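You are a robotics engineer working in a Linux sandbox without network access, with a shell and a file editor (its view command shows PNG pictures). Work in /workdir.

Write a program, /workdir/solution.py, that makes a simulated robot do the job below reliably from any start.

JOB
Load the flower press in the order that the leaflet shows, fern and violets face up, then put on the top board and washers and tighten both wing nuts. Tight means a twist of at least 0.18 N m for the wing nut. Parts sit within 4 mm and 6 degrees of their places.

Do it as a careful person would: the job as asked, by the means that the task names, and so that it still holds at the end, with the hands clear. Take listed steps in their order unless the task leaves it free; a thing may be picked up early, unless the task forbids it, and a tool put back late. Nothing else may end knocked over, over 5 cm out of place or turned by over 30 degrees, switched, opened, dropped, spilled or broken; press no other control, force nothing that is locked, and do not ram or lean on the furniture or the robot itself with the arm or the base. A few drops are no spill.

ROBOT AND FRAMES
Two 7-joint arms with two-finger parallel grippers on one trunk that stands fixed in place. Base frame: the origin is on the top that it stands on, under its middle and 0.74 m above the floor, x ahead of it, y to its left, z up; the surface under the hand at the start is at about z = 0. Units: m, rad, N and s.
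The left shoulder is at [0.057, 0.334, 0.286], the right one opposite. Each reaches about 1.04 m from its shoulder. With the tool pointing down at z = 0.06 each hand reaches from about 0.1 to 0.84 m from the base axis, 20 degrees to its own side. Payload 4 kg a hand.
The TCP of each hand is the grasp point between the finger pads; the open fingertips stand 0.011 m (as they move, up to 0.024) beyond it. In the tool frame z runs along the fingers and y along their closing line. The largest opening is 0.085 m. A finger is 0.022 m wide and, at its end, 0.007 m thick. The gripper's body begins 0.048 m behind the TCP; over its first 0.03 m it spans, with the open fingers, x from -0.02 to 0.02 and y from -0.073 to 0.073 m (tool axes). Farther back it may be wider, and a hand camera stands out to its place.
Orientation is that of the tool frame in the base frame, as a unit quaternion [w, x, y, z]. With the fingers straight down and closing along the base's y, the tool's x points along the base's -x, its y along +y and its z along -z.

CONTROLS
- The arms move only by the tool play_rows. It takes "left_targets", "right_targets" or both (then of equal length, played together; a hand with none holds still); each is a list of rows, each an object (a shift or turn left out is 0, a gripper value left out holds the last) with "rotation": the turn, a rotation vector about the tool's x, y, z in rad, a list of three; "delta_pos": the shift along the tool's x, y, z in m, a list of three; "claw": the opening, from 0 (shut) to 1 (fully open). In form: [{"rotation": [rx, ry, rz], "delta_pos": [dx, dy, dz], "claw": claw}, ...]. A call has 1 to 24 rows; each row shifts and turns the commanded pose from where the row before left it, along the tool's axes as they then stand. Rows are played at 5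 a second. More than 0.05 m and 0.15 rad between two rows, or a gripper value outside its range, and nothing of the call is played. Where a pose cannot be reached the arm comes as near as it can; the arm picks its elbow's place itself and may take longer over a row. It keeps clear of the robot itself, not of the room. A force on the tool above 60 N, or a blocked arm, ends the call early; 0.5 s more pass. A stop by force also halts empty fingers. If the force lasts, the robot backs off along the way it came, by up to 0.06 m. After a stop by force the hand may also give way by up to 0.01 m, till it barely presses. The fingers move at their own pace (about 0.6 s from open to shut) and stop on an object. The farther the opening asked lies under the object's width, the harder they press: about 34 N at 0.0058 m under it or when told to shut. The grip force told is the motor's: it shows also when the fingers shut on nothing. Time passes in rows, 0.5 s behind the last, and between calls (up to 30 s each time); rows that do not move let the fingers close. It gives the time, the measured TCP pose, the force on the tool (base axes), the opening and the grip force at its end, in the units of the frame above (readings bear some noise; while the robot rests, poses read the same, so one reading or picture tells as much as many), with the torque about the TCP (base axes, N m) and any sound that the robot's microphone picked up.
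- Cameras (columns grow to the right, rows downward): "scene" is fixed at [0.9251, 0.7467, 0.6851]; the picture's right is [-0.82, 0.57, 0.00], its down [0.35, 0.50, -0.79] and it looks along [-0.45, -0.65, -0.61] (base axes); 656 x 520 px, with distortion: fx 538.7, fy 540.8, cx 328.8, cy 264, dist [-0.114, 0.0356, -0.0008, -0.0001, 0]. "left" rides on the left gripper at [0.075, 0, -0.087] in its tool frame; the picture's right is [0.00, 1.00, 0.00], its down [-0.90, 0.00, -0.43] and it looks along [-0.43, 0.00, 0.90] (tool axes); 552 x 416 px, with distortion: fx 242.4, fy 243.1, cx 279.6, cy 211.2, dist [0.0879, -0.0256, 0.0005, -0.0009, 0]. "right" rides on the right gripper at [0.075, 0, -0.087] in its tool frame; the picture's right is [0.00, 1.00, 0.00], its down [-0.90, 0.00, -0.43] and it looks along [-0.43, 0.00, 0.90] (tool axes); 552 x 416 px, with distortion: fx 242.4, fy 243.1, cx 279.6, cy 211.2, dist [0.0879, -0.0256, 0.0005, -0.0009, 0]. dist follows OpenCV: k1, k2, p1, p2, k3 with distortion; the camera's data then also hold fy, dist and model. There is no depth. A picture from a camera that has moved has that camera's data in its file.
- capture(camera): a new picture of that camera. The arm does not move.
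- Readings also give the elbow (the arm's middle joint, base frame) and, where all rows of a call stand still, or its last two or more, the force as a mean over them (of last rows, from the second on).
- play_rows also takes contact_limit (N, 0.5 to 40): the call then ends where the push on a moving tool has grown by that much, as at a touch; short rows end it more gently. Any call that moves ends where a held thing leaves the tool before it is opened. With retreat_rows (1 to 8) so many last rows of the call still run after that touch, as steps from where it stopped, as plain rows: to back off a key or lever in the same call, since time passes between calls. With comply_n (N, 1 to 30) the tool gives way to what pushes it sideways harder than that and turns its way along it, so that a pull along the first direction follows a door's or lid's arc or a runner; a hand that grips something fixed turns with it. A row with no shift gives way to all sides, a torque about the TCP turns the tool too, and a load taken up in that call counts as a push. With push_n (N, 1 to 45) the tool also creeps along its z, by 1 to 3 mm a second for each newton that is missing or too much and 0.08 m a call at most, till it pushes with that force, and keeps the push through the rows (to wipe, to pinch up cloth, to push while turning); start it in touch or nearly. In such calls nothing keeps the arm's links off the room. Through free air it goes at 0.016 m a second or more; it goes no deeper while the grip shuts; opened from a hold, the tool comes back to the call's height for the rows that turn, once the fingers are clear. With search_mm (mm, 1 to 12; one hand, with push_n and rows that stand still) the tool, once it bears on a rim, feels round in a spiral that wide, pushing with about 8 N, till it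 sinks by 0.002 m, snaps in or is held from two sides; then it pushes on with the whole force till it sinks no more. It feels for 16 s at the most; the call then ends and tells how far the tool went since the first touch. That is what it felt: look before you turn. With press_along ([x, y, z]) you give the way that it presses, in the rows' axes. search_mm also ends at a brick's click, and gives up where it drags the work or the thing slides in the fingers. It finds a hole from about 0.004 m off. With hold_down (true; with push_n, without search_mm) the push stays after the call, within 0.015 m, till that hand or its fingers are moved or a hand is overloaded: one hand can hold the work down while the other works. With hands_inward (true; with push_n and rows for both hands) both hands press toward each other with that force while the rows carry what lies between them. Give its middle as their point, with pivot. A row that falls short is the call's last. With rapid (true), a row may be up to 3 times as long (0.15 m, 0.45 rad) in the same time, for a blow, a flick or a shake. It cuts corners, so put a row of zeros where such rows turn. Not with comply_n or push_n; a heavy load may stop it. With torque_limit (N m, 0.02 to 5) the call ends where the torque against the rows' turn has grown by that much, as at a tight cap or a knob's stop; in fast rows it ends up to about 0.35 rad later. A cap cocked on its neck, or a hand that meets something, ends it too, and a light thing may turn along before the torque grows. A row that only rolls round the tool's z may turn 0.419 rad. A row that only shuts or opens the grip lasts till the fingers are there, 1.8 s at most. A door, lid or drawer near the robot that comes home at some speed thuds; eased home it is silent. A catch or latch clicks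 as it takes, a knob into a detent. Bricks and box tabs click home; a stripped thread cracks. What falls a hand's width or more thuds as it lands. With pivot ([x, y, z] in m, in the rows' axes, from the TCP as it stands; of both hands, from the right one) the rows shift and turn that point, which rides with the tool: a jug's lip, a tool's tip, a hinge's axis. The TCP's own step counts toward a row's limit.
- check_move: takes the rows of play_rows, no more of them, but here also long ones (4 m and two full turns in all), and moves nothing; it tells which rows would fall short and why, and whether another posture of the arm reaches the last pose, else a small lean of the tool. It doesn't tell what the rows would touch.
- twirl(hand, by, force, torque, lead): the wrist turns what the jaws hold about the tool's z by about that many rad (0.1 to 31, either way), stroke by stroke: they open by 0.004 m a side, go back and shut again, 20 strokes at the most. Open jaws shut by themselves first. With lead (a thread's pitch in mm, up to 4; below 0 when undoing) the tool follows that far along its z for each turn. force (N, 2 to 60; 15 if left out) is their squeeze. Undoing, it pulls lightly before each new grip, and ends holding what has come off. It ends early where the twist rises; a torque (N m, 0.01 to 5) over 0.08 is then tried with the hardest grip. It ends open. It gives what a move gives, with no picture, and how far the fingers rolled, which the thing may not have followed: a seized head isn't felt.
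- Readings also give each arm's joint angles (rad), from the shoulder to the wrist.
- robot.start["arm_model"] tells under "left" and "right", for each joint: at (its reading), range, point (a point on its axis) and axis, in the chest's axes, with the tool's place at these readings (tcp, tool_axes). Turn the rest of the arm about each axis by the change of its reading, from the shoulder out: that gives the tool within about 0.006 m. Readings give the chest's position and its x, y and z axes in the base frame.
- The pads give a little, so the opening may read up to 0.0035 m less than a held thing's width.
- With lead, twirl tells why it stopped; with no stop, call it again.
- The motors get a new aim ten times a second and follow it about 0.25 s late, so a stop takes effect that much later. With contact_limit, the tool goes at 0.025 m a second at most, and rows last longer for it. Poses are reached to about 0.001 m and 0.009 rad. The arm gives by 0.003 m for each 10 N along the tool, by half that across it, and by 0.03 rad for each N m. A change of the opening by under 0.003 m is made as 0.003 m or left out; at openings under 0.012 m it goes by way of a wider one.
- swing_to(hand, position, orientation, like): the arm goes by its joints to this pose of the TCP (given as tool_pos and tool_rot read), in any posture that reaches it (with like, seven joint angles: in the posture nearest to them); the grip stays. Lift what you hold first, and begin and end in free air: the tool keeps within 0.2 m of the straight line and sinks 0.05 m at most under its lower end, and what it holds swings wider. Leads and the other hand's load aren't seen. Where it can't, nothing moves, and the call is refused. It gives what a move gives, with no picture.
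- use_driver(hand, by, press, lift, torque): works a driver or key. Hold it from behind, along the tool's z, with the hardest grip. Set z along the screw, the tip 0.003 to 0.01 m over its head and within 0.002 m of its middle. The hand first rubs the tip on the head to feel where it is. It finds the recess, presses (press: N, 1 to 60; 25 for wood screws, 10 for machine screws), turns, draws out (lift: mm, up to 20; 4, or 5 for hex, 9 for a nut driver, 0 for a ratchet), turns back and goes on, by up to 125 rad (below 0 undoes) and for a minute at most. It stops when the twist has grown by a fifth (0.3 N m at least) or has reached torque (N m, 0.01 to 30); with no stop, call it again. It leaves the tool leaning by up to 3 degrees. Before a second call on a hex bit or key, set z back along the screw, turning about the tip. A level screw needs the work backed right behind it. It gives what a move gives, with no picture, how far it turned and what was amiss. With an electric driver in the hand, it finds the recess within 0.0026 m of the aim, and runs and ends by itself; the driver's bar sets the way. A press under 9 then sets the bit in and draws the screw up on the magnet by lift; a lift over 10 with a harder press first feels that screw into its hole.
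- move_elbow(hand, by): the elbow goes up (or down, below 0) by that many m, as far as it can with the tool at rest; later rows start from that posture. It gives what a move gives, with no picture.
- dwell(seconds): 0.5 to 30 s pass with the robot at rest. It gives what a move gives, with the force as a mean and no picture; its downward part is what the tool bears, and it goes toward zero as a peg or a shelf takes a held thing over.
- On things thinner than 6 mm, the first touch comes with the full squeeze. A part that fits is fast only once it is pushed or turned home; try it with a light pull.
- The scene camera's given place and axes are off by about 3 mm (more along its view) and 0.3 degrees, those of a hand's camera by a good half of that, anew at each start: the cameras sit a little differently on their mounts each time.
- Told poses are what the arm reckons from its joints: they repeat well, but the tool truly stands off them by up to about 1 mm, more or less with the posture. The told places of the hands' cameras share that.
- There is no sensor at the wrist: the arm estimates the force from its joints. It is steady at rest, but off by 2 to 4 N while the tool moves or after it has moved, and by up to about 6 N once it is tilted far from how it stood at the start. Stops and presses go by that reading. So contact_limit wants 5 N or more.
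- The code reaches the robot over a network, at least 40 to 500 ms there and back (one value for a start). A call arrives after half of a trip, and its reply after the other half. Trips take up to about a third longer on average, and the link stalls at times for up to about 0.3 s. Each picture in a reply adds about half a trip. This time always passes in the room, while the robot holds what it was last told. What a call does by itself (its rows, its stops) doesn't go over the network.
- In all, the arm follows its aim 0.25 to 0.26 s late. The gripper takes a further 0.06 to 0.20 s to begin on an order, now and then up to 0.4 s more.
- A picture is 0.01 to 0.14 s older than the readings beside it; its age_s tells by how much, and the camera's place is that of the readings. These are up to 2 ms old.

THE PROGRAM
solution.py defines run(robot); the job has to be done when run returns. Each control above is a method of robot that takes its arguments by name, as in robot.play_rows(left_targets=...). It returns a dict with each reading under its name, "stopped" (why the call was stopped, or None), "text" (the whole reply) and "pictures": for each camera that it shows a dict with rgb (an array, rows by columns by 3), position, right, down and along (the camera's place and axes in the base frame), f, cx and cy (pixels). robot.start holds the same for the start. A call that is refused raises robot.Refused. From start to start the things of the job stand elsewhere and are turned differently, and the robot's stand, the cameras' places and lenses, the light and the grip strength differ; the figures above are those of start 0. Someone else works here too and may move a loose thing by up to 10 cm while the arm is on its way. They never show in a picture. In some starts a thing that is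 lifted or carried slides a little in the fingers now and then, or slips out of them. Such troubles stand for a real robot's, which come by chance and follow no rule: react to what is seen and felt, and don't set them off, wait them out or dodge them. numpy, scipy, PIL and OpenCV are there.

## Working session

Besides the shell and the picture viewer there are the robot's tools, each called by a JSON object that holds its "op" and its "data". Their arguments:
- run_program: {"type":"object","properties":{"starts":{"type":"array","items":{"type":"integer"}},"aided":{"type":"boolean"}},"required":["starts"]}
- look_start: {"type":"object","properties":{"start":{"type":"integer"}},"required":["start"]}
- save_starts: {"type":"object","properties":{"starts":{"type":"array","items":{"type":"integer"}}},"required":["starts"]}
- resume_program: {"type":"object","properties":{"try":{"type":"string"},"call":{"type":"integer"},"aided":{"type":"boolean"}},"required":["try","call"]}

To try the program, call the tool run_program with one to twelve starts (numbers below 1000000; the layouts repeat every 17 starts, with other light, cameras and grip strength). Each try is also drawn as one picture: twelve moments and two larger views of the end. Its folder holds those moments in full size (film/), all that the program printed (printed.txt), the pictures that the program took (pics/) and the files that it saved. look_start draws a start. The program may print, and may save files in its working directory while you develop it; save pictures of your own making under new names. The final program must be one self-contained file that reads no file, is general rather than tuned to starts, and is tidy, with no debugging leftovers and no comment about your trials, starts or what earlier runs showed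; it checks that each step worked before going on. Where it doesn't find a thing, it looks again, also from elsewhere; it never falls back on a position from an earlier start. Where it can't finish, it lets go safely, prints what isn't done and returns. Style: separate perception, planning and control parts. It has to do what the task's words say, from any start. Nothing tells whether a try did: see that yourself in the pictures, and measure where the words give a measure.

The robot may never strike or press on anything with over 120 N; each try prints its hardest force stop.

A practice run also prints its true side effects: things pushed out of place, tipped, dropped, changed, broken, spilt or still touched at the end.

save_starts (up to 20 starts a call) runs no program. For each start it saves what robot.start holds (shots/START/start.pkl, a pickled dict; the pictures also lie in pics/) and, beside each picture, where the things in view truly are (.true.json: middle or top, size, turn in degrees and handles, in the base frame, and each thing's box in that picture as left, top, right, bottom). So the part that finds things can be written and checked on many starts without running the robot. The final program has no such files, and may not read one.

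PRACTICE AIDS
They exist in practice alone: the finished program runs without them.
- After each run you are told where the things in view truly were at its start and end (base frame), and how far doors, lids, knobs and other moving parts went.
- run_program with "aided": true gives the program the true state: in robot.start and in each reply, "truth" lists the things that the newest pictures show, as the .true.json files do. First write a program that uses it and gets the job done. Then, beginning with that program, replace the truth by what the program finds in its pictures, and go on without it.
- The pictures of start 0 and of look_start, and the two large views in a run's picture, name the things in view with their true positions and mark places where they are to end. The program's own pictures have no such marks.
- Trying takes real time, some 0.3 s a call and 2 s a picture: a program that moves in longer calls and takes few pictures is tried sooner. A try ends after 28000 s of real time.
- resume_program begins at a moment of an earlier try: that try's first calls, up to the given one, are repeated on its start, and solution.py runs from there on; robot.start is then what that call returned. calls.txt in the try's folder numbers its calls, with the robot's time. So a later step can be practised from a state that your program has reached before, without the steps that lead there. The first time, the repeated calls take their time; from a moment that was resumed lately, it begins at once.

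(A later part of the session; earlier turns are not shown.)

{"op": "run_program", "data": {"starts": [4,5,0,16,7,9,12,13], "aided": true}}

```text
start 4: the program ran to its end; ended at 1201 s after 955 calls; force stops 0; side effects: none; picture: runs/039_start4/film.png
truly, at the start (base frame, m): press base middle [0.45, -0.02, 0.032], turned 90.0 degrees; vent card middle [0.608, -0.248, 0.016], turned 94.0 degrees; fern blotter middle [0.418, 0.235, 0.015], turned 83.0 degrees; cover blotter middle [0.444, -0.26, 0.015], turned 94.0 degrees; vent card middle [0.362, -0.266, 0.016], turned 94.0 degrees; violet blotter middle [0.526, -0.254, 0.015], turned 94.0 degrees; cover blotter middle [0.581, 0.216, 0.015], turned 83.0 degrees; vent card middle [0.499, 0.226, 0.016], turned 83.0 degrees; top board middle [0.336, 0.245, 0.02], turned 83.0 degrees; washer middle [0.455, -0.394, 0.015], turned 94.0 degrees; washer middle [0.434, 0.368, 0.015], turned 83.0 degrees; wing nut middle [0.525, -0.402, 0.013], turned -34.0 degrees; wing nut middle [0.514, 0.359, 0.016], turned 173.0 degrees; right sheet rack middle [0.462, 0.256, 0.009], turned 83.0 degrees; left sheet rack middle [0.487, -0.283, 0.009], turned 94.0 degrees; flower press leaflet middle [0.169, -0.026, 0.133], turned 89.0 degrees
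truly, at the end (base frame, m): press base middle [0.45, -0.02, 0.032], turned 90.0 degrees; vent card middle [0.45, -0.02, 0.028], turned 90.0 degrees; fern blotter middle [0.449, -0.02, 0.024], turned 90.0 degrees; cover blotter middle [0.451, -0.02, 0.026], turned 90.0 degrees; vent card middle [0.45, -0.02, 0.021], turned 90.0 degrees; violet blotter middle [0.451, -0.02, 0.031], turned 90.0 degrees; cover blotter middle [0.45, -0.02, 0.033], turned 90.0 degrees; vent card middle [0.499, 0.226, 0.016], turned 83.0 degrees; top board middle [0.336, 0.245, 0.02], turned 83.0 degrees; washer middle [0.455, -0.394, 0.015], turned 94.0 degrees; washer middle [0.434, 0.368, 0.015], turned 83.0 degrees; wing nut middle [0.524, -0.401, 0.013], turned -34.0 degrees; wing nut middle [0.514, 0.359, 0.016], turned 173.0 degrees
Trouble: injected drop.
Trouble: the cover blotter slipped out of the right hand.
Trouble: the violet blotter slipped out of the right hand.
Trouble: the fingers did not shut on it squarely.
Trouble: the violet blotter does not lie flat on the stack.
Trouble: the cover blotter slipped out of the left hand.
Trouble: the next part is nowhere to be seen or out of reach.
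Trouble: the cover blotter cannot be taken as it lies.
Trouble: the cover blotter cannot be taken as it lies.
Trouble: the cover blotter cannot be taken as it lies.
Trouble: the cover blotter cannot be taken as it lies.
Trouble: the cover blotter cannot be taken as it lies.
Trouble: the cover blotter cannot be taken as it lies.
Trouble: the cover blotter does not lie flat on the stack.
Giving up, as a step failed 9 times. Not done: loading the layers and the top board, finding the washers and the wing nuts, putting on the washers, putting on the wing nuts, tightening the wing nuts.
robot time 1200.9 cpu 130 pics 173

start 5: the program ran to its end; ended at 795 s after 541 calls; force stops 0; side effects: none; picture: runs/039_start5/film.png
truly, at the start (base frame, m): press base middle [0.418, -0.006, 0.032], turned 112.0 degrees; vent card middle [0.353, -0.261, 0.016], turned 43.0 degrees; fern blotter middle [0.599, 0.203, 0.015], turned 48.0 degrees; cover blotter middle [0.242, -0.141, 0.015], turned 43.0 degrees; vent card middle [0.186, -0.08, 0.016], turned 43.0 degrees; violet blotter middle [0.298, -0.201, 0.015], turned 43.0 degrees; cover blotter middle [0.722, 0.094, 0.015], turned 48.0 degrees; vent card middle [0.66, 0.149, 0.016], turned 48.0 degrees; top board middle [0.538, 0.258, 0.02], turned 48.0 degrees; washer middle [0.144, -0.233, 0.015], turned 43.0 degrees; washer middle [0.689, 0.303, 0.015], turned 48.0 degrees; wing nut middle [0.199, -0.291, 0.016], turned 133.0 degrees; wing nut middle [0.749, 0.249, 0.016], turned 138.0 degrees; right sheet rack middle [0.647, 0.195, 0.009], turned 48.0 degrees; flower press leaflet middle [0.227, 0.2, 0.133], turned 42.0 degrees; left sheet rack middle [0.251, -0.188, 0.009], turned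 43.0 degrees
truly, at the end (base frame, m): press base middle [0.419, -0.006, 0.032], turned 112.0 degrees; vent card middle [0.419, -0.007, 0.035], turned 112.0 degrees; fern blotter middle [0.42, -0.006, 0.024], turned -68.0 degrees; cover blotter middle [0.419, -0.007, 0.026], turned 112.0 degrees; vent card middle [0.419, -0.006, 0.021], turned -68.0 degrees; violet blotter middle [0.418, -0.006, 0.031], turned 112.0 degrees; cover blotter middle [0.419, -0.006, 0.032], turned 112.0 degrees; vent card middle [0.419, -0.007, 0.028], turned 112.0 degrees; top board middle [0.419, -0.005, 0.042], turned -68.0 degrees; washer middle [0.392, 0.06, 0.049], turned 40.0 degrees; washer middle [0.446, -0.073, 0.049], turned 42.0 degrees; wing nut middle [0.446, -0.073, 0.066], turned -159.0 degrees; wing nut middle [0.391, 0.06, 0.066], turned 22.0 degrees
Trouble: injected drop.
Trouble: injected drop.
Trouble: the washer slipped out of the left hand.
Done: the press is loaded and both wing nuts are tight.
robot time 794.4 cpu 42 pics 99

start 0: the program ran to its end; ended at 1022 s after 834 calls; force stops 0; side effects: none; picture: runs/039_start0/film.png
truly, at the start (base frame, m): press base middle [0.45, 0.08, 0.032], turned 90.0 degrees; vent card middle [0.584, -0.146, 0.016], turned 92.0 degrees; fern blotter middle [0.439, 0.335, 0.015], turned 97.0 degrees; cover blotter middle [0.42, -0.152, 0.015], turned 92.0 degrees; vent card middle [0.338, -0.156, 0.016], turned 92.0 degrees; violet blotter middle [0.502, -0.149, 0.015], turned 92.0 degrees; cover blotter middle [0.601, 0.356, 0.015], turned 97.0 degrees; vent card middle [0.52, 0.345, 0.016], turned 97.0 degrees; top board middle [0.357, 0.324, 0.02], turned 97.0 degrees; washer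 middle [0.426, -0.286, 0.015], turned 92.0 degrees; washer middle [0.422, 0.468, 0.015], turned 97.0 degrees; wing nut middle [0.496, -0.302, 0.013], turned 64.0 degrees; wing nut middle [0.502, 0.478, 0.016], turned -173.0 degrees; left sheet rack middle [0.462, -0.177, 0.009], turned 92.0 degrees; right sheet rack middle [0.476, 0.366, 0.009], turned 97.0 degrees; flower press leaflet middle [0.175, -0.016, 0.133], turned 92.0 degrees
truly, at the end (base frame, m): press base middle [0.447, 0.105, 0.032], turned 91.0 degrees; vent card middle [0.448, 0.104, 0.021], turned 91.0 degrees; violet blotter middle [0.447, 0.105, 0.031], turned 91.0 degrees; cover blotter middle [0.447, 0.104, 0.026], turned 91.0 degrees; vent card middle [0.447, 0.105, 0.028], turned 91.0 degrees; top board middle [0.447, 0.104, 0.042], turned 91.0 degrees; washer middle [0.448, 0.033, 0.049], turned 68.0 degrees; washer middle [0.445, 0.176, 0.049], turned -25.0 degrees; wing nut middle [0.445, 0.177, 0.066], turned -2.0 degrees; wing nut middle [0.448, 0.033, 0.066], turned -179.0 degrees
Trouble: injected drop.
Trouble: the fern blotter slipped out of the left hand.
Trouble: the vent card slipped out of the left hand.
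Trouble: the top board slipped out of the right hand.
Trouble: injected drop.
Trouble: the washer slipped out of the left hand.
Trouble: the fingers did not shut on it squarely.
Trouble: injected drop.
Trouble: the fingers did not shut on it squarely.
Trouble: the fingers did not shut on it squarely.
Trouble: the fingers did not shut on it squarely.
Trouble: the fingers did not shut on it squarely.
Done: the press is loaded and both wing nuts are tight.
robot time 1022.1 cpu 90 pics 166

start 16: the program ran to its end; ended at 1048 s after 804 calls; force stops 0; side effects: none; picture: runs/039_start16/film.png
truly, at the start (base frame, m): press base middle [0.445, 0.01, 0.032], turned -48.0 degrees; vent card middle [0.385, -0.263, 0.016], turned 45.0 degrees; fern blotter middle [0.581, 0.183, 0.015], turned 49.0 degrees; cover blotter middle [0.269, -0.146, 0.015], turned 45.0 degrees; vent card middle [0.212, -0.088, 0.016], turned 45.0 degrees; violet blotter middle [0.327, -0.204, 0.015], turned 45.0 degrees; cover blotter middle [0.704, 0.075, 0.015], turned 49.0 degrees; vent card middle [0.642, 0.129, 0.016], turned 49.0 degrees; top board middle [0.519, 0.237, 0.02], turned 49.0 degrees; washer middle [0.67, 0.283, 0.015], turned 49.0 degrees; wing nut middle [0.231, -0.298, 0.016], turned 135.0 degrees; wing nut middle [0.691, 0.4, 0.007], turned -107.0 degrees; right sheet rack middle [0.629, 0.176, 0.009], turned 49.0 degrees; flower press leaflet middle [0.237, 0.191, 0.133], turned 43.0 degrees; left sheet rack middle [0.28, -0.194, 0.009], turned 45.0 degrees
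truly, at the end (base frame, m): press base middle [0.445, 0.01, 0.032], turned -47.0 degrees; vent card middle [0.445, 0.01, 0.028], turned -47.0 degrees; fern blotter middle [0.444, 0.009, 0.024], turned -47.0 degrees; cover blotter middle [0.446, 0.01, 0.026], turned -48.0 degrees; vent card middle [0.444, 0.01, 0.021], turned -47.0 degrees; violet blotter middle [0.445, 0.01, 0.031], turned -48.0 degrees; cover blotter middle [0.445, 0.01, 0.032], turned 133.0 degrees; vent card middle [0.446, 0.009, 0.035], turned 133.0 degrees; top board middle [0.445, 0.008, 0.042], turned 133.0 degrees; washer middle [0.493, -0.044, 0.049], turned 110.0 degrees; washer middle [0.396, 0.062, 0.049], turned 17.0 degrees; wing nut middle [0.396, 0.063, 0.066], turned -138.0 degrees; wing nut middle [0.494, -0.043, 0.066], turned -137.0 degrees
Trouble: the cover blotter slipped out of the left hand.
Trouble: the violet blotter slipped out of the right hand.
Trouble: the violet blotter slipped out of the right hand.
Trouble: injected drop.
Trouble: the top board slipped out of the right hand.
Trouble: the top board slipped out of the right hand.
Trouble: the top board does not sit in the fingers as it should.
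Trouble: the top board slipped out of the left hand.
Trouble: injected drop.
Trouble: the washer slipped out of the left hand.
Trouble: the wing nut slipped out of the left hand.
Done: the press is loaded and both wing nuts are tight.
robot time 1048.2 cpu 66 pics 151

start 7: the program ran to its end; ended at 1091 s after 749 calls; force stops 0; side effects: none; picture: runs/039_start7/film.png
truly, at the start (base frame, m): press base middle [0.445, 0.021, 0.032], turned 45.0 degrees; vent card middle [0.376, -0.244, 0.016], turned 47.0 degrees; fern blotter middle [0.595, 0.201, 0.015], turned 46.0 degrees; cover blotter middle [0.256, -0.132, 0.015], turned 47.0 degrees; vent card middle [0.196, -0.076, 0.016], turned 47.0 degrees; violet blotter middle [0.316, -0.188, 0.015], turned 47.0 degrees; cover blotter middle [0.713, 0.087, 0.015], turned 46.0 degrees; vent card middle [0.654, 0.144, 0.016], turned 46.0 degrees; top board middle [0.536, 0.258, 0.02], turned 46.0 degrees; washer middle [0.165, -0.231, 0.015], turned 47.0 degrees; washer middle [0.689, 0.296, 0.015], turned 46.0 degrees; wing nut middle [0.223, -0.286, 0.016], turned 137.0 degrees; wing nut middle [0.731, 0.371, 0.007], turned 141.0 degrees; flower press leaflet middle [0.273, 0.241, 0.133], turned 40.0 degrees; right sheet rack middle [0.642, 0.191, 0.009], turned 46.0 degrees; left sheet rack middle [0.268, -0.179, 0.009], turned 47.0 degrees
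truly, at the end (base frame, m): press base middle [0.443, 0.018, 0.032], turned 46.0 degrees; fern blotter middle [0.443, 0.017, 0.024], turned -134.0 degrees; cover blotter middle [0.444, 0.018, 0.026], turned 46.0 degrees; vent card middle [0.444, 0.019, 0.021], turned 46.0 degrees; violet blotter middle [0.442, 0.017, 0.031], turned -134.0 degrees; cover blotter middle [0.443, 0.017, 0.032], turned 45.0 degrees; vent card middle [0.442, 0.018, 0.028], turned 46.0 degrees; top board middle [0.444, 0.017, 0.042], turned 46.0 degrees; washer middle [0.393, -0.034, 0.049], turned 113.0 degrees; washer middle [0.494, 0.069, 0.049], turned 158.0 degrees; wing nut middle [0.494, 0.069, 0.066], turned 136.0 degrees; wing nut middle [0.393, -0.034, 0.066], turned 139.0 degrees
Trouble: injected drop.
Trouble: injected drop.
Trouble: the next part is nowhere to be seen or out of reach.
Trouble: the next part is nowhere to be seen or out of reach.
Done: the press is loaded and both wing nuts are tight.
robot time 1091.3 cpu 81 pics 167

start 9: the program ran to its end; ended at 716 s after 557 calls; force stops 0; side effects: none; picture: runs/039_start9/film.png
truly, at the start (base frame, m): press base middle [0.45, 0.08, 0.032], turned 90.0 degrees; vent card middle [0.596, -0.163, 0.016], turned 88.0 degrees; fern blotter middle [0.439, 0.325, 0.015], turned 93.0 degrees; cover blotter middle [0.432, -0.158, 0.015], turned 88.0 degrees; vent card middle [0.35, -0.156, 0.016], turned 88.0 degrees; violet blotter middle [0.514, -0.161, 0.015], turned 88.0 degrees; cover blotter middle [0.602, 0.335, 0.015], turned 93.0 degrees; vent card middle [0.52, 0.33, 0.016], turned 93.0 degrees; top board middle [0.357, 0.32, 0.02], turned 93.0 degrees; washer middle [0.429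, -0.292, 0.015], turned 88.0 degrees; washer middle [0.432, 0.459, 0.015], turned 93.0 degrees; wing nut middle [0.469, -0.33, 0.007], turned -115.0 degrees; wing nut middle [0.39, 0.48, 0.008], turned -9.0 degrees; left sheet rack middle [0.472, -0.186, 0.009], turned 88.0 degrees; right sheet rack middle [0.478, 0.354, 0.009], turned 93.0 degrees; flower press leaflet middle [0.183, 0.013, 0.133], turned 95.0 degrees
truly, at the end (base frame, m): press base middle [0.451, 0.079, 0.032], turned 91.0 degrees; vent card middle [0.451, 0.078, 0.035], turned 91.0 degrees; fern blotter middle [0.451, 0.079, 0.024], turned 91.0 degrees; cover blotter middle [0.451, 0.079, 0.032], turned 91.0 degrees; vent card middle [0.451, 0.078, 0.021], turned 91.0 degrees; violet blotter middle [0.451, 0.079, 0.031], turned 91.0 degrees; cover blotter middle [0.451, 0.079, 0.026], turned 91.0 degrees; vent card middle [0.451, 0.079, 0.028], turned 90.0 degrees; top board middle [0.45, 0.078, 0.042], turned 91.0 degrees; washer middle [0.451, 0.006, 0.049], turned 69.0 degrees; washer middle [0.45, 0.15, 0.049], turned -67.0 degrees; wing nut middle [0.45, 0.151, 0.066], turned 0.0 degrees; wing nut middle [0.452, 0.007, 0.066], turned 177.0 degrees
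Trouble: injected drop.
Trouble: injected drop.
Trouble: the wing nut slipped out of the right hand.
Done: the press is loaded and both wing nuts are tight.
robot time 715.5 cpu 45 pics 109

start 12: the program ran to its end; ended at 994 s after 609 calls; force stops 0; side effects: flower cover1 on the floor; picture: runs/039_start12/film.png
truly, at the start (base frame, m): press base middle [0.486, -0.013, 0.032], turned 3.0 degrees; vent card middle [0.636, -0.22, 0.016], turned 85.0 degrees; fern blotter middle [0.489, 0.236, 0.015], turned 93.0 degrees; cover blotter middle [0.472, -0.206, 0.015], turned 85.0 degrees; vent card middle [0.391, -0.199, 0.016], turned 85.0 degrees; violet blotter middle [0.554, -0.213, 0.015], turned 85.0 degrees; cover blotter middle [0.653, 0.245, 0.015], turned 93.0 degrees; vent card middle [0.571, 0.24, 0.016], turned 93.0 degrees; top board middle [0.407, 0.231, 0.02], turned 93.0 degrees; washer middle [0.462, -0.339, 0.015], turned 85.0 degrees; washer middle [0.482, 0.369, 0.015], turned 93.0 degrees; wing nut middle [0.51, -0.358, 0.013], turned -25.0 degrees; wing nut middle [0.562, 0.374, 0.016], turned -177.0 degrees; left sheet rack middle [0.511, -0.235, 0.009], turned 85.0 degrees; flower press leaflet middle [0.219, -0.012, 0.133], turned 92.0 degrees; right sheet rack middle [0.528, 0.264, 0.009], turned 93.0 degrees
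truly, at the end (base frame, m): press base middle [0.486, -0.013, 0.032], turned 3.0 degrees; vent card middle [0.636, -0.22, 0.016], turned 85.0 degrees; fern blotter middle [0.486, -0.013, 0.024], turned 3.0 degrees; cover blotter middle [0.487, -0.013, 0.026], turned 3.0 degrees; vent card middle [0.487, -0.013, 0.021], turned -176.0 degrees; violet blotter middle [0.486, -0.012, 0.031], turned -177.0 degrees; cover blotter middle [0.802, 0.131, -0.739], turned -90.0 degrees; vent card middle [0.486, -0.014, 0.028], turned 3.0 degrees; top board middle [0.383, 0.194, 0.02], turned 83.0 degrees; washer middle [0.462, -0.339, 0.015], turned 85.0 degrees; washer middle [0.481, 0.317, 0.015], turned 83.0 degrees; wing nut middle [0.508, -0.357, 0.013], turned -25.0 degrees; wing nut middle [0.56, 0.308, 0.016], turned 173.0 degrees
Trouble: injected drop.
Trouble: the next part is nowhere to be seen or out of reach.
Trouble: the next part is nowhere to be seen or out of reach.
Trouble: the next part is nowhere to be seen or out of reach.
Trouble: the next part is nowhere to be seen or out of reach.
Trouble: the next part is nowhere to be seen or out of reach.
Trouble: the next part is nowhere to be seen or out of reach.
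Trouble: the next part is nowhere to be seen or out of reach.
Trouble: the next part is nowhere to be seen or out of reach.
Trouble: the next part is nowhere to be seen or out of reach.
Giving up, as a step failed 9 times. Not done: loading the layers and the top board, finding the washers and the wing nuts, putting on the washers, putting on the wing nuts, tightening the wing nuts.
robot time 994.2 cpu 67 pics 148

start 13: the program ran to its end; ended at 608 s after 368 calls; force stops 0; side effects: none; picture: runs/039_start13/film.png
truly, at the start (base frame, m): press base middle [0.445, 0.021, 0.032], turned 45.0 degrees; vent card middle [0.375, -0.248, 0.016], turned 41.0 degrees; fern blotter middle [0.603, 0.183, 0.015], turned 43.0 degrees; cover blotter middle [0.266, -0.125, 0.015], turned 41.0 degrees; vent card middle [0.212, -0.063, 0.016], turned 41.0 degrees; violet blotter middle [0.321, -0.186, 0.015], turned 41.0 degrees; cover blotter middle [0.714, 0.062, 0.015], turned 43.0 degrees; vent card middle [0.659, 0.122, 0.016], turned 43.0 degrees; top board middle [0.547, 0.243, 0.02], turned 43.0 degrees; washer middle [0.166, -0.214, 0.015], turned 41.0 degrees; washer middle [0.702, 0.273, 0.015], turned 43.0 degrees; wing nut middle [0.207, -0.277, 0.012], turned 117.0 degrees; wing nut middle [0.756, 0.214, 0.016], turned 133.0 degrees; flower press leaflet middle [0.235, 0.207, 0.133], turned 43.0 degrees; right sheet rack middle [0.65, 0.17, 0.009], turned 43.0 degrees; left sheet rack middle [0.274, -0.173, 0.009], turned 41.0 degrees
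truly, at the end (base frame, m): press base middle [0.446, 0.021, 0.032], turned 45.0 degrees; vent card middle [0.375, -0.248, 0.016], turned 41.0 degrees; fern blotter middle [0.568, -0.111, 0.001], turned 45.0 degrees; cover blotter middle [0.266, -0.125, 0.015], turned 41.0 degrees; vent card middle [0.446, 0.021, 0.022], turned 45.0 degrees; violet blotter middle [0.321, -0.186, 0.015], turned 41.0 degrees; cover blotter middle [0.714, 0.062, 0.015], turned 43.0 degrees; vent card middle [0.659, 0.122, 0.016], turned 43.0 degrees; top board middle [0.547, 0.243, 0.02], turned 43.0 degrees; washer middle [0.166, -0.214, 0.015], turned 41.0 degrees; washer middle [0.702, 0.273, 0.015], turned 43.0 degrees; wing nut middle [0.207, -0.277, 0.012], turned 117.0 degrees; wing nut middle [0.757, 0.214, 0.016], turned 133.0 degrees
Trouble: injected drop.
Trouble: the fern blotter cannot be taken as it lies.
Trouble: the fern blotter cannot be taken as it lies.
Trouble: the fern blotter lies face down.
Trouble: the fern blotter lies face down.
Trouble: the fern blotter lies face down.
Trouble: the fern blotter lies face down.
Trouble: the fern blotter lies face down.
Trouble: the fern blotter lies face down.
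Giving up, as a step failed 9 times. Not done: loading the layers and the top board, finding the washers and the wing nuts, putting on the washers, putting on the wing nuts, tightening the wing nuts.
robot time 607.4 cpu 62 pics 75
```

```bash
cd /workdir; for s in 4 16 0; do echo == $s; grep -E 'close_on|slipped|INJECTED|left the tool|work_free' runs/039_start$s/trace.txt | grep -v '!! \(load_layer\|put_on_stud\|begin\|lift\)' | sed -e 's/ J \[.*//' -e 's/ w *[0-9]* / /' | cut -c1-200; done
```

```text
== 4
  55.8 close_on right Grasp([ 362.7 -264.7   30.1][94.2  0.  -0. ] feel=False c0) <vent card [ 362.7 -264.7   16.6] y94.2 t0.0 r0 s1.00> -> None gap 0.05 F 20.6
  83.4 close_on right Grasp([418.6 236.   29.6][83.4  0.  -0. ] feel=False c0) <fern blotter [418.6 236.   15.1] y83.4 t0.0 r0 s1.00> -> None gap 0.05 F 20.2
 109.6 close_on right Grasp([ 445.5 -258.9   30.4][94.2  0.  -0. ] feel=False c0) <cover blotter [ 445.5 -258.9   15.9] y94.2 t0.0 r0 s1.00> -> None gap 0.05 F 20.8
 118.0 INJECTED cover blotter [516.5 -19.2  20. ] 0.03
 140.7 work_free <cover blotter [516.4 -18.4   2. ] y89.4 t0.0 r0 s1.00> -> None 
 154.1 work_free <cover blotter [536.1 -22.    2. ] y89.3 t0.0 r0 s1.00> -> None 
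 168.1 work_free <cover blotter [545.8 -16.3   2. ] y89.3 t0.0 r0 s1.00> -> None 
 188.8 close_on right Grasp([556.   -3.2  24.5][89.4 19.5 -0. ] feel=True c93) <cover blotter [555.9 -10.2   2. ] y89.4 t0.0 r0 s1.00> -> None gap 0.05 F 20.7
 190.2     stop stopped in row 6 (right hand): the held thing left the tool; the commanded pose is now the measured one
 242.1 close_on right Grasp([513.1 -18.4  35.7][-91.3  20.7  23.5] feel=True c93) <cover blotter [506.9 -11.4  14.6] y96.4 t22.1 r3 s1.00> -> None gap 0.05 F 19.8
 269.6 close_on right Grasp([ 608.  -247.4   30.5][-85.8   0.   -0. ] feel=False c0) <vent card [ 608.  -247.4   17. ] y94.2 t0.0 r0 s1.00> -> None gap 0.05 F 21.8
 298.6 close_on right Grasp([ 526.4 -253.3   30.4][-85.8   0.   -0. ] feel=False c0) <violet blotter [ 526.4 -253.3   15.9] y94.2 t0.0 r0 s1.00> -> None gap 0.05 F 20.8
 299.8     stop stopped in row 11 (right hand): the held thing left the tool; the commanded pose is now the measured one
 333.0 !! close_on left Grasp([527.  -15.4  34.6][-178.8  -12.7   -0. ] feel=False c0) <violet blotter [523.8 -15.4  20.4] y1.2 t12.7 r-13 s1.00> BadGrip the fingers did not shut on it squarely
 373.7 close_on right Grasp([576.9 -35.6  24.5][  0.5 -19.5  -0. ] feel=True c113) <violet blotter [583.9 -35.6   2. ] y0.5 t0.0 r0 s1.00> -> None gap 0.05 F 19.5
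 410.8 close_on left Grasp([580.8 216.4  30.2][-96.4   0.   -0. ] feel=False c0) <cover blotter [580.8 216.4  15.7] y83.6 t0.0 r0 s1.00> -> None gap 0.05 F 20.8
 416.0     stop stopped in row 12 (left hand): the held thing left the tool; the commanded pose is now the measured one
 531.0 work_free <cover blotter [394.6 -12.2  12.3] y89.9 t24.4 r0 s0.75> -> None 
 544.5 work_free <cover blotter [394.6 -12.3  12.2] y89.9 t24.4 r0 s1.00> -> None 
 559.7 work_free <cover blotter [394.6 -12.2  12.3] y89.9 t24.4 r0 s0.84> -> None 
 573.4 work_free <cover blotter [394.5 -12.3  12.3] y89.9 t24.4 r0 s0.76> -> None 
 586.4 work_free <cover blotter [394.4 -12.2  12.1] y89.9 t24.4 r0 s1.00> -> None 
 600.1 work_free <cover blotter [394.2 -12.4  12.2] y89.9 t24.4 r0 s1.00> -> None 
 626.7 work_free <cover blotter [393.  -12.3  12. ] y89.9 t24.4 r0 s0.82> -> None 
 639.6 work_free <cover blotter [393.5 -12.6  11.9] y89.7 t24.4 r0 s0.81> -> None 
 654.0 work_free <cover blotter [392. -12.  12.] y89.8 t24.4 r0 s1.00> -> None 
 665.7 work_free <cover blotter [392.  -12.1  12. ] y90.0 t24.4 r-0 s1.00> -> None 
 678.6 work_free <cover blotter [391.6 -12.   12. ] y89.9 t24.4 r-0 s1.00> -> None 
 691.4 work_free <cover blotter [391.5 -12.   12. ] y89.9 t24.4 r-0 s1.00> -> None 
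 721.5 work_free <cover blotter [390.  -13.   12.1] y90.1 t24.4 r-0 s0.84> -> None 
 734.2 work_free <cover blotter [390.  -12.9  12. ] y90.1 t24.4 r-0 s1.00> -> None 
 746.3 work_free <cover blotter [390.3 -13.6  12.1] y90.1 t24.4 r-0 s1.00> -> None 
 759.3 work_free <cover blotter [389.7 -13.3  12. ] y90.1 t24.4 r-0 s1.00> -> None 
 771.7 work_free <cover blotter [389.5 -13.3  11.9] y90.0 t24.4 r-0 s0.76> -> None 
 783.6 work_free <cover blotter [390.2 -13.5  12.1] y90.1 t24.4 r0 s1.00> -> None 
 820.6 work_free <cover blotter [392.  -12.6  12.1] y89.9 t24.4 r-0 s1.00> -> None 
 834.4 work_free <cover blotter [392.1 -12.4  12.1] y89.9 t24.4 r-0 s1.00> -> None 
 847.0 work_free <cover blotter [392.1 -12.9  12.1] y89.9 t24.4 r0 s0.97> -> None 
 859.5 work_free <cover blotter [391.5 -12.9  11.9] y89.9 t24.4 r-0 s0.83> -> None 
 873.2 work_free <cover blotter [391.9 -12.5  12.1] y89.9 t24.4 r-0 s0.97> -> None 
 886.5 work_free <cover blotter [391.  -12.6  12.1] y89.9 t24.4 r-0 s1.00> -> None 
 917.7 work_free <cover blotter [390.9 -12.3  12.1] y89.9 t24.4 r-0 s0.98> -> None 
 931.6 work_free <cover blotter [390.3 -12.5  12. ] y89.9 t24.4 r-0 s1.00> -> None 
 944.1 work_free <cover blotter [389.9 -12.7  12. ] y89.8 t24.4 r0 s1.00> -> None 
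 957.7 work_free <cover blotter [390.  -12.2  12. ] y89.9 t24.4 r-0 s1.00> -> None 
 971.2 work_free <cover blotter [389.6 -12.2  12. ] y89.9 t24.4 r-0 s1.00> -> None 
 984.4 work_free <cover blotter [389.  -11.9  12. ] y89.9 t24.4 r0 s1.00> -> None 
1011.4 work_free <cover blotter [386.6 -12.8   2. ] y90.1 t0.0 r0 s0.75> -> None 
1024.8 work_free <cover blotter [371.  -22.2   2. ] y90.2 t0.0 r0 s1.00> -> None 
1040.4 work_free <cover blotter [362.3 -16.5   2. ] y90.1 t0.0 r0 s1.00> -> None 
1055.2 work_free <cover blotter [366.8  -9.8   2. ] y90.1 t0.0 r0 s1.00> -> None 
1068.2 work_free <cover blotter [372.6  -0.3   2. ] y90.1 t0.0 r0 s1.00> -> None 
1080.9 work_free <cover blotter [363.4   3.7   2. ] y89.9 t0.0 r0 s1.00> -> None 
1121.3 work_free <cover blotter [367.7   8.9   2. ] y89.9 t0.0 r0 s1.00> -> None 
1134.0 work_free <cover blotter [368.4  18.3   2. ] y89.9 t0.0 r0 s1.00> -> None 
1163.5 close_on right Grasp([369.7  95.2  24.5][-90.3 -19.5  -0. ] feel=True c143) <cover blotter [369.3  28.2   2. ] y89.7 t0.0 r0 s1.00> -> None gap 0.05 F 19.4
== 16
  65.2 close_on right Grasp([218.8 -79.6  30.2][-135.4    0.    -0. ] feel=False c6) <vent card [210.2 -88.   16.7] y44.6 t0.0 r0 s1.00> -> None gap 0.0499 F 37.6
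 102.5 close_on left Grasp([580.3 182.4  30.3][-131.4    0.    -0. ] feel=False c0) <fern blotter [580.3 182.4  15.8] y48.6 t0.0 r0 s1.00> -> None gap 0.0499 F 37.0
 133.0 close_on left Grasp([ 269.7 -146.4   30. ][44.4  0.  -0. ] feel=False c0) <cover blotter [ 269.7 -146.4   15.5] y44.4 t0.0 r0 s1.00> -> None gap 0.0499 F 37.5
 138.0     stop stopped in row 9 (left hand): the held thing left the tool; the commanded pose is now the measured one
 168.8 close_on right Grasp([478.2  89.8  27.6][-99.   -3.2   9.7] feel=False c51) <cover blotter [468.2  32.3  24.3] y82.6 t16.1 r-13 s1.00> -> None gap 0.0499 F 38.0
 197.4 close_on right Grasp([ 383.2 -262.7   30.2][44.7  0.  -0. ] feel=False c0) <vent card [ 383.2 -262.7   16.7] y44.7 t0.0 r0 s1.00> -> None gap 0.0499 F 37.2
 230.4 close_on right Grasp([ 334.2 -196.    30.5][-135.3    0.    -0. ] feel=False c6) <violet blotter [ 325.7 -204.4   16. ] y44.7 t0.0 r0 s1.00> -> None gap 0.0499 F 37.8
 231.6     stop stopped in row 4 (right hand): the held thing left the tool; the commanded pose is now the measured one
 264.9 close_on right Grasp([ 356.9 -117.6   29.2][-136.9   -7.2   -0. ] feel=False c9) <violet blotter [ 355.6 -118.8   12.5] y43.1 t7.2 r-7 s1.00> -> None gap 0.0499 F 37.3
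 268.5     stop stopped in row 4 (right hand): the held thing left the tool; the commanded pose is now the measured one
 310.9 close_on right Grasp([392.1 -34.5  38.3][19.5 -9.9 -3.9] feel=False c0) <violet blotter [394.1 -32.7  24. ] y19.5 t10.7 r10 s1.00> -> None gap 0.0499 F 37.8
 340.6 close_on right Grasp([698.5  69.5  30.8][-131.2   19.5   -0. ] feel=False c31) <cover blotter [703.1  74.7  16.3] y48.8 t0.0 r0 s1.00> -> None gap 0.0499 F 38.2
 379.0 close_on left Grasp([642.9 128.7  29.7][48.6  0.  -0. ] feel=False c0) <vent card [642.9 128.7  16.2] y48.6 t0.0 r0 s1.00> -> None gap 0.0499 F 37.1
 406.5 close_on left Grasp([526.4 245.2  29.9][-131.3    0.    -0. ] feel=False c0) <top board [518.5 236.1  26.3] y48.7 t0.0 r0 s0.92> -> None gap 0.0541 F 37.5
 419.0 INJECTED top board [495.4  81.   20. ] 0.04
 444.0 work_free <top board [496.2  79.1  12. ] y138.8 t0.0 r0 s0.86> -> None 
 457.3 work_free <top board [513.5  51.   12. ] y138.4 t0.0 r0 s0.99> -> None 
 486.8 close_on right Grasp([580.6  -9.2  23.6][138.8 -19.5  -0. ] feel=True c143) <top board [521.4  42.7  12. ] y138.8 t0.0 r0 s0.99> -> None gap 0.0541 F 38.1
 488.0     stop stopped in row 7 (right hand): the held thing left the tool; the commanded pose is now the measured one
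 535.7 close_on right Grasp([397.4 -26.8  41.3][  8.8  -6.4 -10.3] feel=False c21) <top board [418.  -23.6  43.3] y7.0 t19.1 r16 s0.87> -> None gap 0.0541 F 38.1
 535.7     stop stopped in row 3 (right hand): the held thing left the tool; the commanded pose is now the measured one
 577.9 close_on left Grasp([396.2 -25.6  51.2][ 8.6 -9.7  0. ] feel=False c43) <top board [458.9 -16.1  46.4] y8.6 t0.0 r0 s0.56> -> None gap 0.0551 F 37.2
 588.6     stop stopped in row 1 (left hand): the held thing left the tool; the commanded pose is now the measured one
 589.9 !! set_down left [562.4 282.1  30.6][-131.5   -9.8   -0.2] Trouble the top board slipped out of the left hand
 589.9 !! put_aside left Trouble the top board slipped out of the left hand
 641.5 close_on left Grasp([565.1 294.7  29.6][-128.5    0.    -0. ] feel=False c12) <top board [542.7 266.5  26. ] y51.5 t0.0 r0 s0.98> -> None gap 0.0541 F 37.7
 681.8 close_on left Grasp([669.8 282.6  33.8][180.   0.  -0.] feel=False c0) <washer [669.8 282.6  14.2] y-0.0 t0.0 r0 s0.88> -> None gap 0.0179 F 35.4
 689.9 INJECTED washer [447.2   7.6  20. ] 0.11
 719.0 !! close_on left Grasp([447.2   7.7  75.6][15.  19.5 -0. ] feel=True c93) <washer [447.9   7.9  48.2] y0.0 t0.0 r0 s0.88> BadGrip the fingers did not shut on it squarely
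 732.6     stop stopped in row 3 (left hand): the held thing left the tool; the commanded pose is now the measured one
 733.8 !! close_on left Grasp([446.2   8.2  75.6][24.  19.5  0. ] feel=True c93) <washer [446.9   8.5  48.2] y0.0 t0.0 r0 s0.91> Trouble the washer slipped out of the left hand
 733.8 !! pinch_washer left <washer [447.9   7.9  48.2] y0.0 t0.0 r0 s0.88> Grasp([447.2   7.7  75.6][15.  19.5 -0. ] feel=True c93) Trouble the washer slipped out of the left hand
 780.5 !! close_on right Grasp([445.5  15.9  75.6][-45.   19.5  -0. ] feel=True c93) <washer [446.   15.4  48.2] y0.0 t0.0 r0 s0.78> BadGrip the fingers did not shut on it squarely
 797.0 !! close_on right Grasp([444.5  15.9  75.6][-36.   19.5  -0. ] feel=True c93) <washer [445.1  15.4  48.2] y0.0 t0.0 r0 s0.91> BadGrip the fingers did not shut on it squarely
 813.4 !! close_on right Grasp([441.7  12.9  75.6][-54.   19.5   0. ] feel=True c93) <washer [442.1  12.3  48.2] y0.0 t0.0 r0 s0.92> BadGrip the fingers did not shut on it squarely
 827.8 close_on right Grasp([441.   12.8  75.6][-27.   19.5  -0. ] feel=True c93) <washer [441.7  12.4  48.2] y0.0 t0.0 r0 s0.91> -> None gap 0.0161 F 18.3
 866.3 close_on left Grasp([ 174.6 -241.5   33.8][75.  0. -0.] feel=False c0) <washer [ 174.6 -241.5   14.2] y-0.0 t0.0 r0 s0.89> -> None gap 0.0169 F 38.1
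 920.3 close_on left Grasp([ 231.3 -298.4   34.4][44.8  0.   0. ] feel=False c0) <wing nut [ 231.3 -298.4    6. ] y134.8 t0.0 r0 s0.79> -> None gap 0.0359 F 37.8
 963.9 close_on left Grasp([692.4 397.1  26.2][-107.1    3.2    0. ] feel=False c0) <wing nut [700.8 395.6   7. ] y-107.1 t89.6 r-3 s0.92> -> None gap 0.0169 F 39.0
 965.2     stop stopped in row 15 (left hand): the held thing left the tool; the commanded pose is now the measured one
 969.6 !! hand_over left Trouble the wing nut slipped out of the left hand
 986.5 close_on left Grasp([531.4  55.9  28.4][-68.1   8.5   0. ] feel=False c27) <wing nut [538.2  61.7   7. ] y-68.9 t87.3 r-17 s0.94> -> None gap 0.0172 F 35.5
== 0
  53.0 close_on right Grasp([ 339.2 -155.    30.7][92.4  0.  -0. ] feel=False c0) <vent card [ 339.2 -155.    17.2] y92.4 t0.0 r0 s1.00> -> None gap 0.05 F 33.0
  86.8 close_on left Grasp([437.9 335.   30.8][-82.8   0.   -0. ] feel=False c0) <fern blotter [437.9 335.   16.3] y97.2 t0.0 r0 s1.00> -> None gap 0.05 F 33.0
  95.6 INJECTED fern blotter [450.8 232.9   6. ] 0.06
 120.2 close_on left Grasp([450.9 234.4  34.7][-66.1  -3.4   2.6] feel=False c0) <fern blotter [450.7 233.4  20.3] y113.9 t4.3 r-3 s1.00> -> None gap 0.05 F 32.3
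 129.5     stop stopped in row 1 (left hand): the held thing left the tool; the commanded pose is now the measured one
 130.1 !! settle left [449.9  79.8  88.5][-89.9  -0.3   0.6] Trouble the fern blotter slipped out of the left hand
 153.7 close_on left Grasp([600.8 356.1  30.9][-82.7   0.   -0. ] feel=False c0) <cover blotter [600.8 356.1  16.4] y97.3 t0.0 r0 s1.00> -> None gap 0.05 F 33.9
 182.2 close_on left Grasp([519.3 345.6  30.5][-82.8   0.   -0. ] feel=False c0) <vent card [519.3 345.6  17. ] y97.2 t0.0 r0 s1.00> -> None gap 0.05 F 33.6
 188.4     stop stopped in row 12 (left hand): the held thing left the tool; the commanded pose is now the measured one
 213.9 close_on right Grasp([450.4  85.   62.6][89.  13.   1.8] feel=False c0) <vent card [450.8  81.9  49.4] y89.0 t13.1 r-13 s0.89> -> None gap 0.05 F 34.0
 240.1 close_on right Grasp([ 503.1 -148.7   30.9][92.4  0.  -0. ] feel=False c0) <violet blotter [ 503.1 -148.7   16.4] y92.4 t0.0 r0 s1.00> -> None gap 0.05 F 33.1
 271.1 close_on right Grasp([ 421.  -151.9   31. ][92.4  0.  -0. ] feel=False c0) <cover blotter [ 421.  -151.9   16.5] y92.4 t0.0 r0 s1.00> -> None gap 0.05 F 32.9
 299.4 close_on right Grasp([ 584.9 -144.8   30.9][92.4  0.  -0. ] feel=False c0) <vent card [ 584.9 -144.8   17.4] y92.4 t0.0 r0 s1.00> -> None gap 0.05 F 34.0
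 325.5 close_on right Grasp([360.8 308.7  30.8][97.6 -9.7  0. ] feel=False c15) <top board [358.8 323.9  26.9] y97.6 t0.0 r0 s0.91> -> None gap 0.054 F 33.0
 326.7     stop stopped in row 1 (right hand): the held thing left the tool; the commanded pose is now the measured one
 353.3 close_on left Grasp([358.8 329.4  29.6][-78.5   0.   -0. ] feel=False c0) <top board [361.1 317.7  26. ] y101.5 t0.0 r0 s0.89> -> None gap 0.054 F 33.0
 386.3 close_on left Grasp([421.9 468.3  33.8][-60.   0.  -0.] feel=False c0) <washer [421.9 468.3  14.2] y-0.0 t0.0 r0 s0.88> -> None gap 0.0164 F 30.7
 394.5 INJECTED washer [442.4 305.    6. ] 0.03
 422.7 close_on right Grasp([ 427.7 -285.6   33.8][105.   0.  -0.] feel=False c0) <washer [ 427.7 -285.6   14.2] y-0.0 t0.0 r0 s0.90> -> None gap 0.0176 F 31.7
 461.9 work_free <washer [443.4 304.3   8. ] y-0.0 t0.0 r0 s0.91> -> None 
 477.7     stop stopped in row 12 (left hand): the held thing left the tool; the commanded pose is now the measured one
 485.4 !! close_on left Grasp([445.  337.2  33.4][-120.1   19.5   -0. ] feel=True c93) <washer [444.6 336.5   6. ] y-0.1 t0.0 r0 s0.84> BadGrip the fingers did not shut on it squarely
 504.0 !! close_on left Grasp([444.6 336.7  33.4][-111.1   19.5   -0. ] feel=True c93) <washer [444.3 336.    6. ] y-0.1 t0.0 r0 s0.89> BadGrip the fingers did not shut on it squarely
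 521.5 close_on left Grasp([444.5 336.5  33.4][-129.1  -19.5   -0. ] feel=True c113) <washer [444.9 337.1   6. ] y-0.1 t0.0 r0 s0.88> -> None gap 0.016 F 17.4
 522.8     stop stopped in row 7 (left hand): the held thing left the tool; the commanded pose is now the measured one
 563.1 close_on left Grasp([366.6 203.1  27.4][90.  19.5 -0. ] feel=True c93) <washer [366.6 203.8   0. ] y-0.0 t0.0 r0 s0.91> -> None gap 0.0164 F 19.6
 601.0 !! close_on right Grasp([ 500.4 -293.5   33.5][63.3 19.2  0. ] feel=False c3) <wing nut [ 489.9 -295.4   13.6] y63.7 t91.2 r-19 s0.86> BadGrip the fingers did not shut on it squarely
 637.1 close_on left Grasp([503.  478.4  34.4][98.1  0.   0. ] feel=False c0) <wing nut [503.  478.4   6. ] y8.1 t0.0 r0 s0.77> -> None gap 0.036 F 34.0
 645.9 INJECTED wing nut [511.4  78.6  20. ] 0.04
 680.9 !! close_on right Grasp([512.3  77.9  28.4][-0.3  0.   0. ] feel=False c0) <wing nut [512.3  77.9  -0. ] y89.7 t0.0 r0 s0.83> BadGrip the fingers did not shut on it squarely
 717.9 close_on right Grasp([558.5  -0.3  28.4][-189.4    0.     0. ] feel=False c0) <wing nut [558.5  -0.3   0. ] y-99.4 t0.0 r0 s0.85> -> None gap 0.036 F 33.1
 752.5 work_free <wing nut [ 497.7 -303.1   18.2] y73.5 t133.7 r17 s0.93> -> None 
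 765.4 work_free <wing nut [ 488.6 -283.5   16.5] y55.4 t133.4 r17 s0.92> -> None 
 777.9 work_free <wing nut [ 483.3 -273.6   17.4] y51.5 t134.3 r16 s0.90> -> None 
 790.1 work_free <wing nut [ 477.  -265.1   13.3] y53.0 t101.9 r23 s0.87> -> None 
 808.7 !! close_on right Grasp([ 471.1 -271.3   33.5][-111.   21.    0.] feel=False c2) <wing nut [ 465.7 -261.8   13.8] y69.0 t89.9 r21 s0.87> BadGrip the fingers did not shut on it squarely
 841.3 !! close_on right Grasp([ 474.  -274.7   33.5][ 72.3 -21.2   0. ] feel=False c1) <wing nut [ 468.  -265.5   13.9] y72.3 t90.1 r21 s0.88> BadGrip the fingers did not shut on it squarely
 883.8 !! close_on right Grasp([ 478.3 -277.5   33.5][-106.6   30.     0. ] feel=False c15) <wing nut [ 472.9 -265.9   13.4] y73.3 t90.1 r30 s0.87> BadGrip the fingers did not shut on it squarely
 911.2 work_free <wing nut [ 482.6 -269.1   21. ] y59.6 t134.5 r17 s0.90> -> None 
 924.9 work_free <wing nut [ 478.3 -258.4   14. ] y51.3 t110.9 r19 s0.88> -> None 
 938.6 work_free <wing nut [ 476.5 -249.8   15.6] y49.5 t108.1 r25 s0.88> -> None 
 952.0 work_free <wing nut [ 475.5 -239.2   14. ] y49.2 t103.6 r24 s0.88> -> None 
 970.7 close_on right Grasp([ 473.9 -240.6   32.8][-128.4   10.6    0. ] feel=False c13) <wing nut [ 469.5 -232.5   13.3] y51.7 t89.6 r19 s0.92> -> None gap 0.0172 F 21.5
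```

```bash
cd /workdir; ls runs | tail -12; wc -l src/*.py; cat dev/build.sh; cat dev/plan.py | head -40
```

```text
038_start0
038_start3
038_start4
038_start5
039_start0
039_start12
039_start13
039_start16
039_start4
039_start5
039_start7
039_start9
   193 src/00_common.py
   471 src/10_perception.py
   188 src/11_brass.py
   401 src/20_planning.py
   302 src/21_grasps.py
   408 src/30_control.py
   250 src/40_scout.py
   337 src/41_skills.py
   161 src/42_job.py
  2711 total
#!/bin/bash
# usage: dev/build.sh extra files... (appended after the src parts)
cd /workdir; cat src/*.py "$@" > solution.py; python3 -m py_compile solution.py && wc -l solution.py
PLAN={4:{'cover blotter':('press',0,0.066,0.03,0),'washer':('press',0.02,0.05,0.02,0)},
5:{'vent card':('press',0,0.067,0.03,0),'washer':('press',0.05,0.005,0.075,0)},
0:{'fern blotter':('rack',0.13,0,0.06,0.3),'washer':('rack',0.057,0,0.03,0),'wing nut':('press',0.0,0.06,0.04,0)},
16:{'top board':('press',0.02,0.085,0.04,0.1),'washer':('press',0.0,0.0,0.11,0)},
7:{'violet blotter':('press',0.02,0.012,0.085,0.15),'washer':('rack',0.137,0,0.04,0)},
9:{'vent card':('press',0.0,0.0,0.10,0.5),'washer':('rack',-0.02,0,0.10,0)},
12:{'cover blotter':('rack',0.03,0.04,0.08,0.4),'wing nut':('press',0.0,0.0,0.08,0),'washer':('press',0.11,0.0,0.09,0)},
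13:{'fern blotter':('press',0.03,0.035,0.09,0.0),'top board':('press',0.01,0.01,0.09,0.1),'washer':('press',0.07,0.008,0.085,0)}}
```

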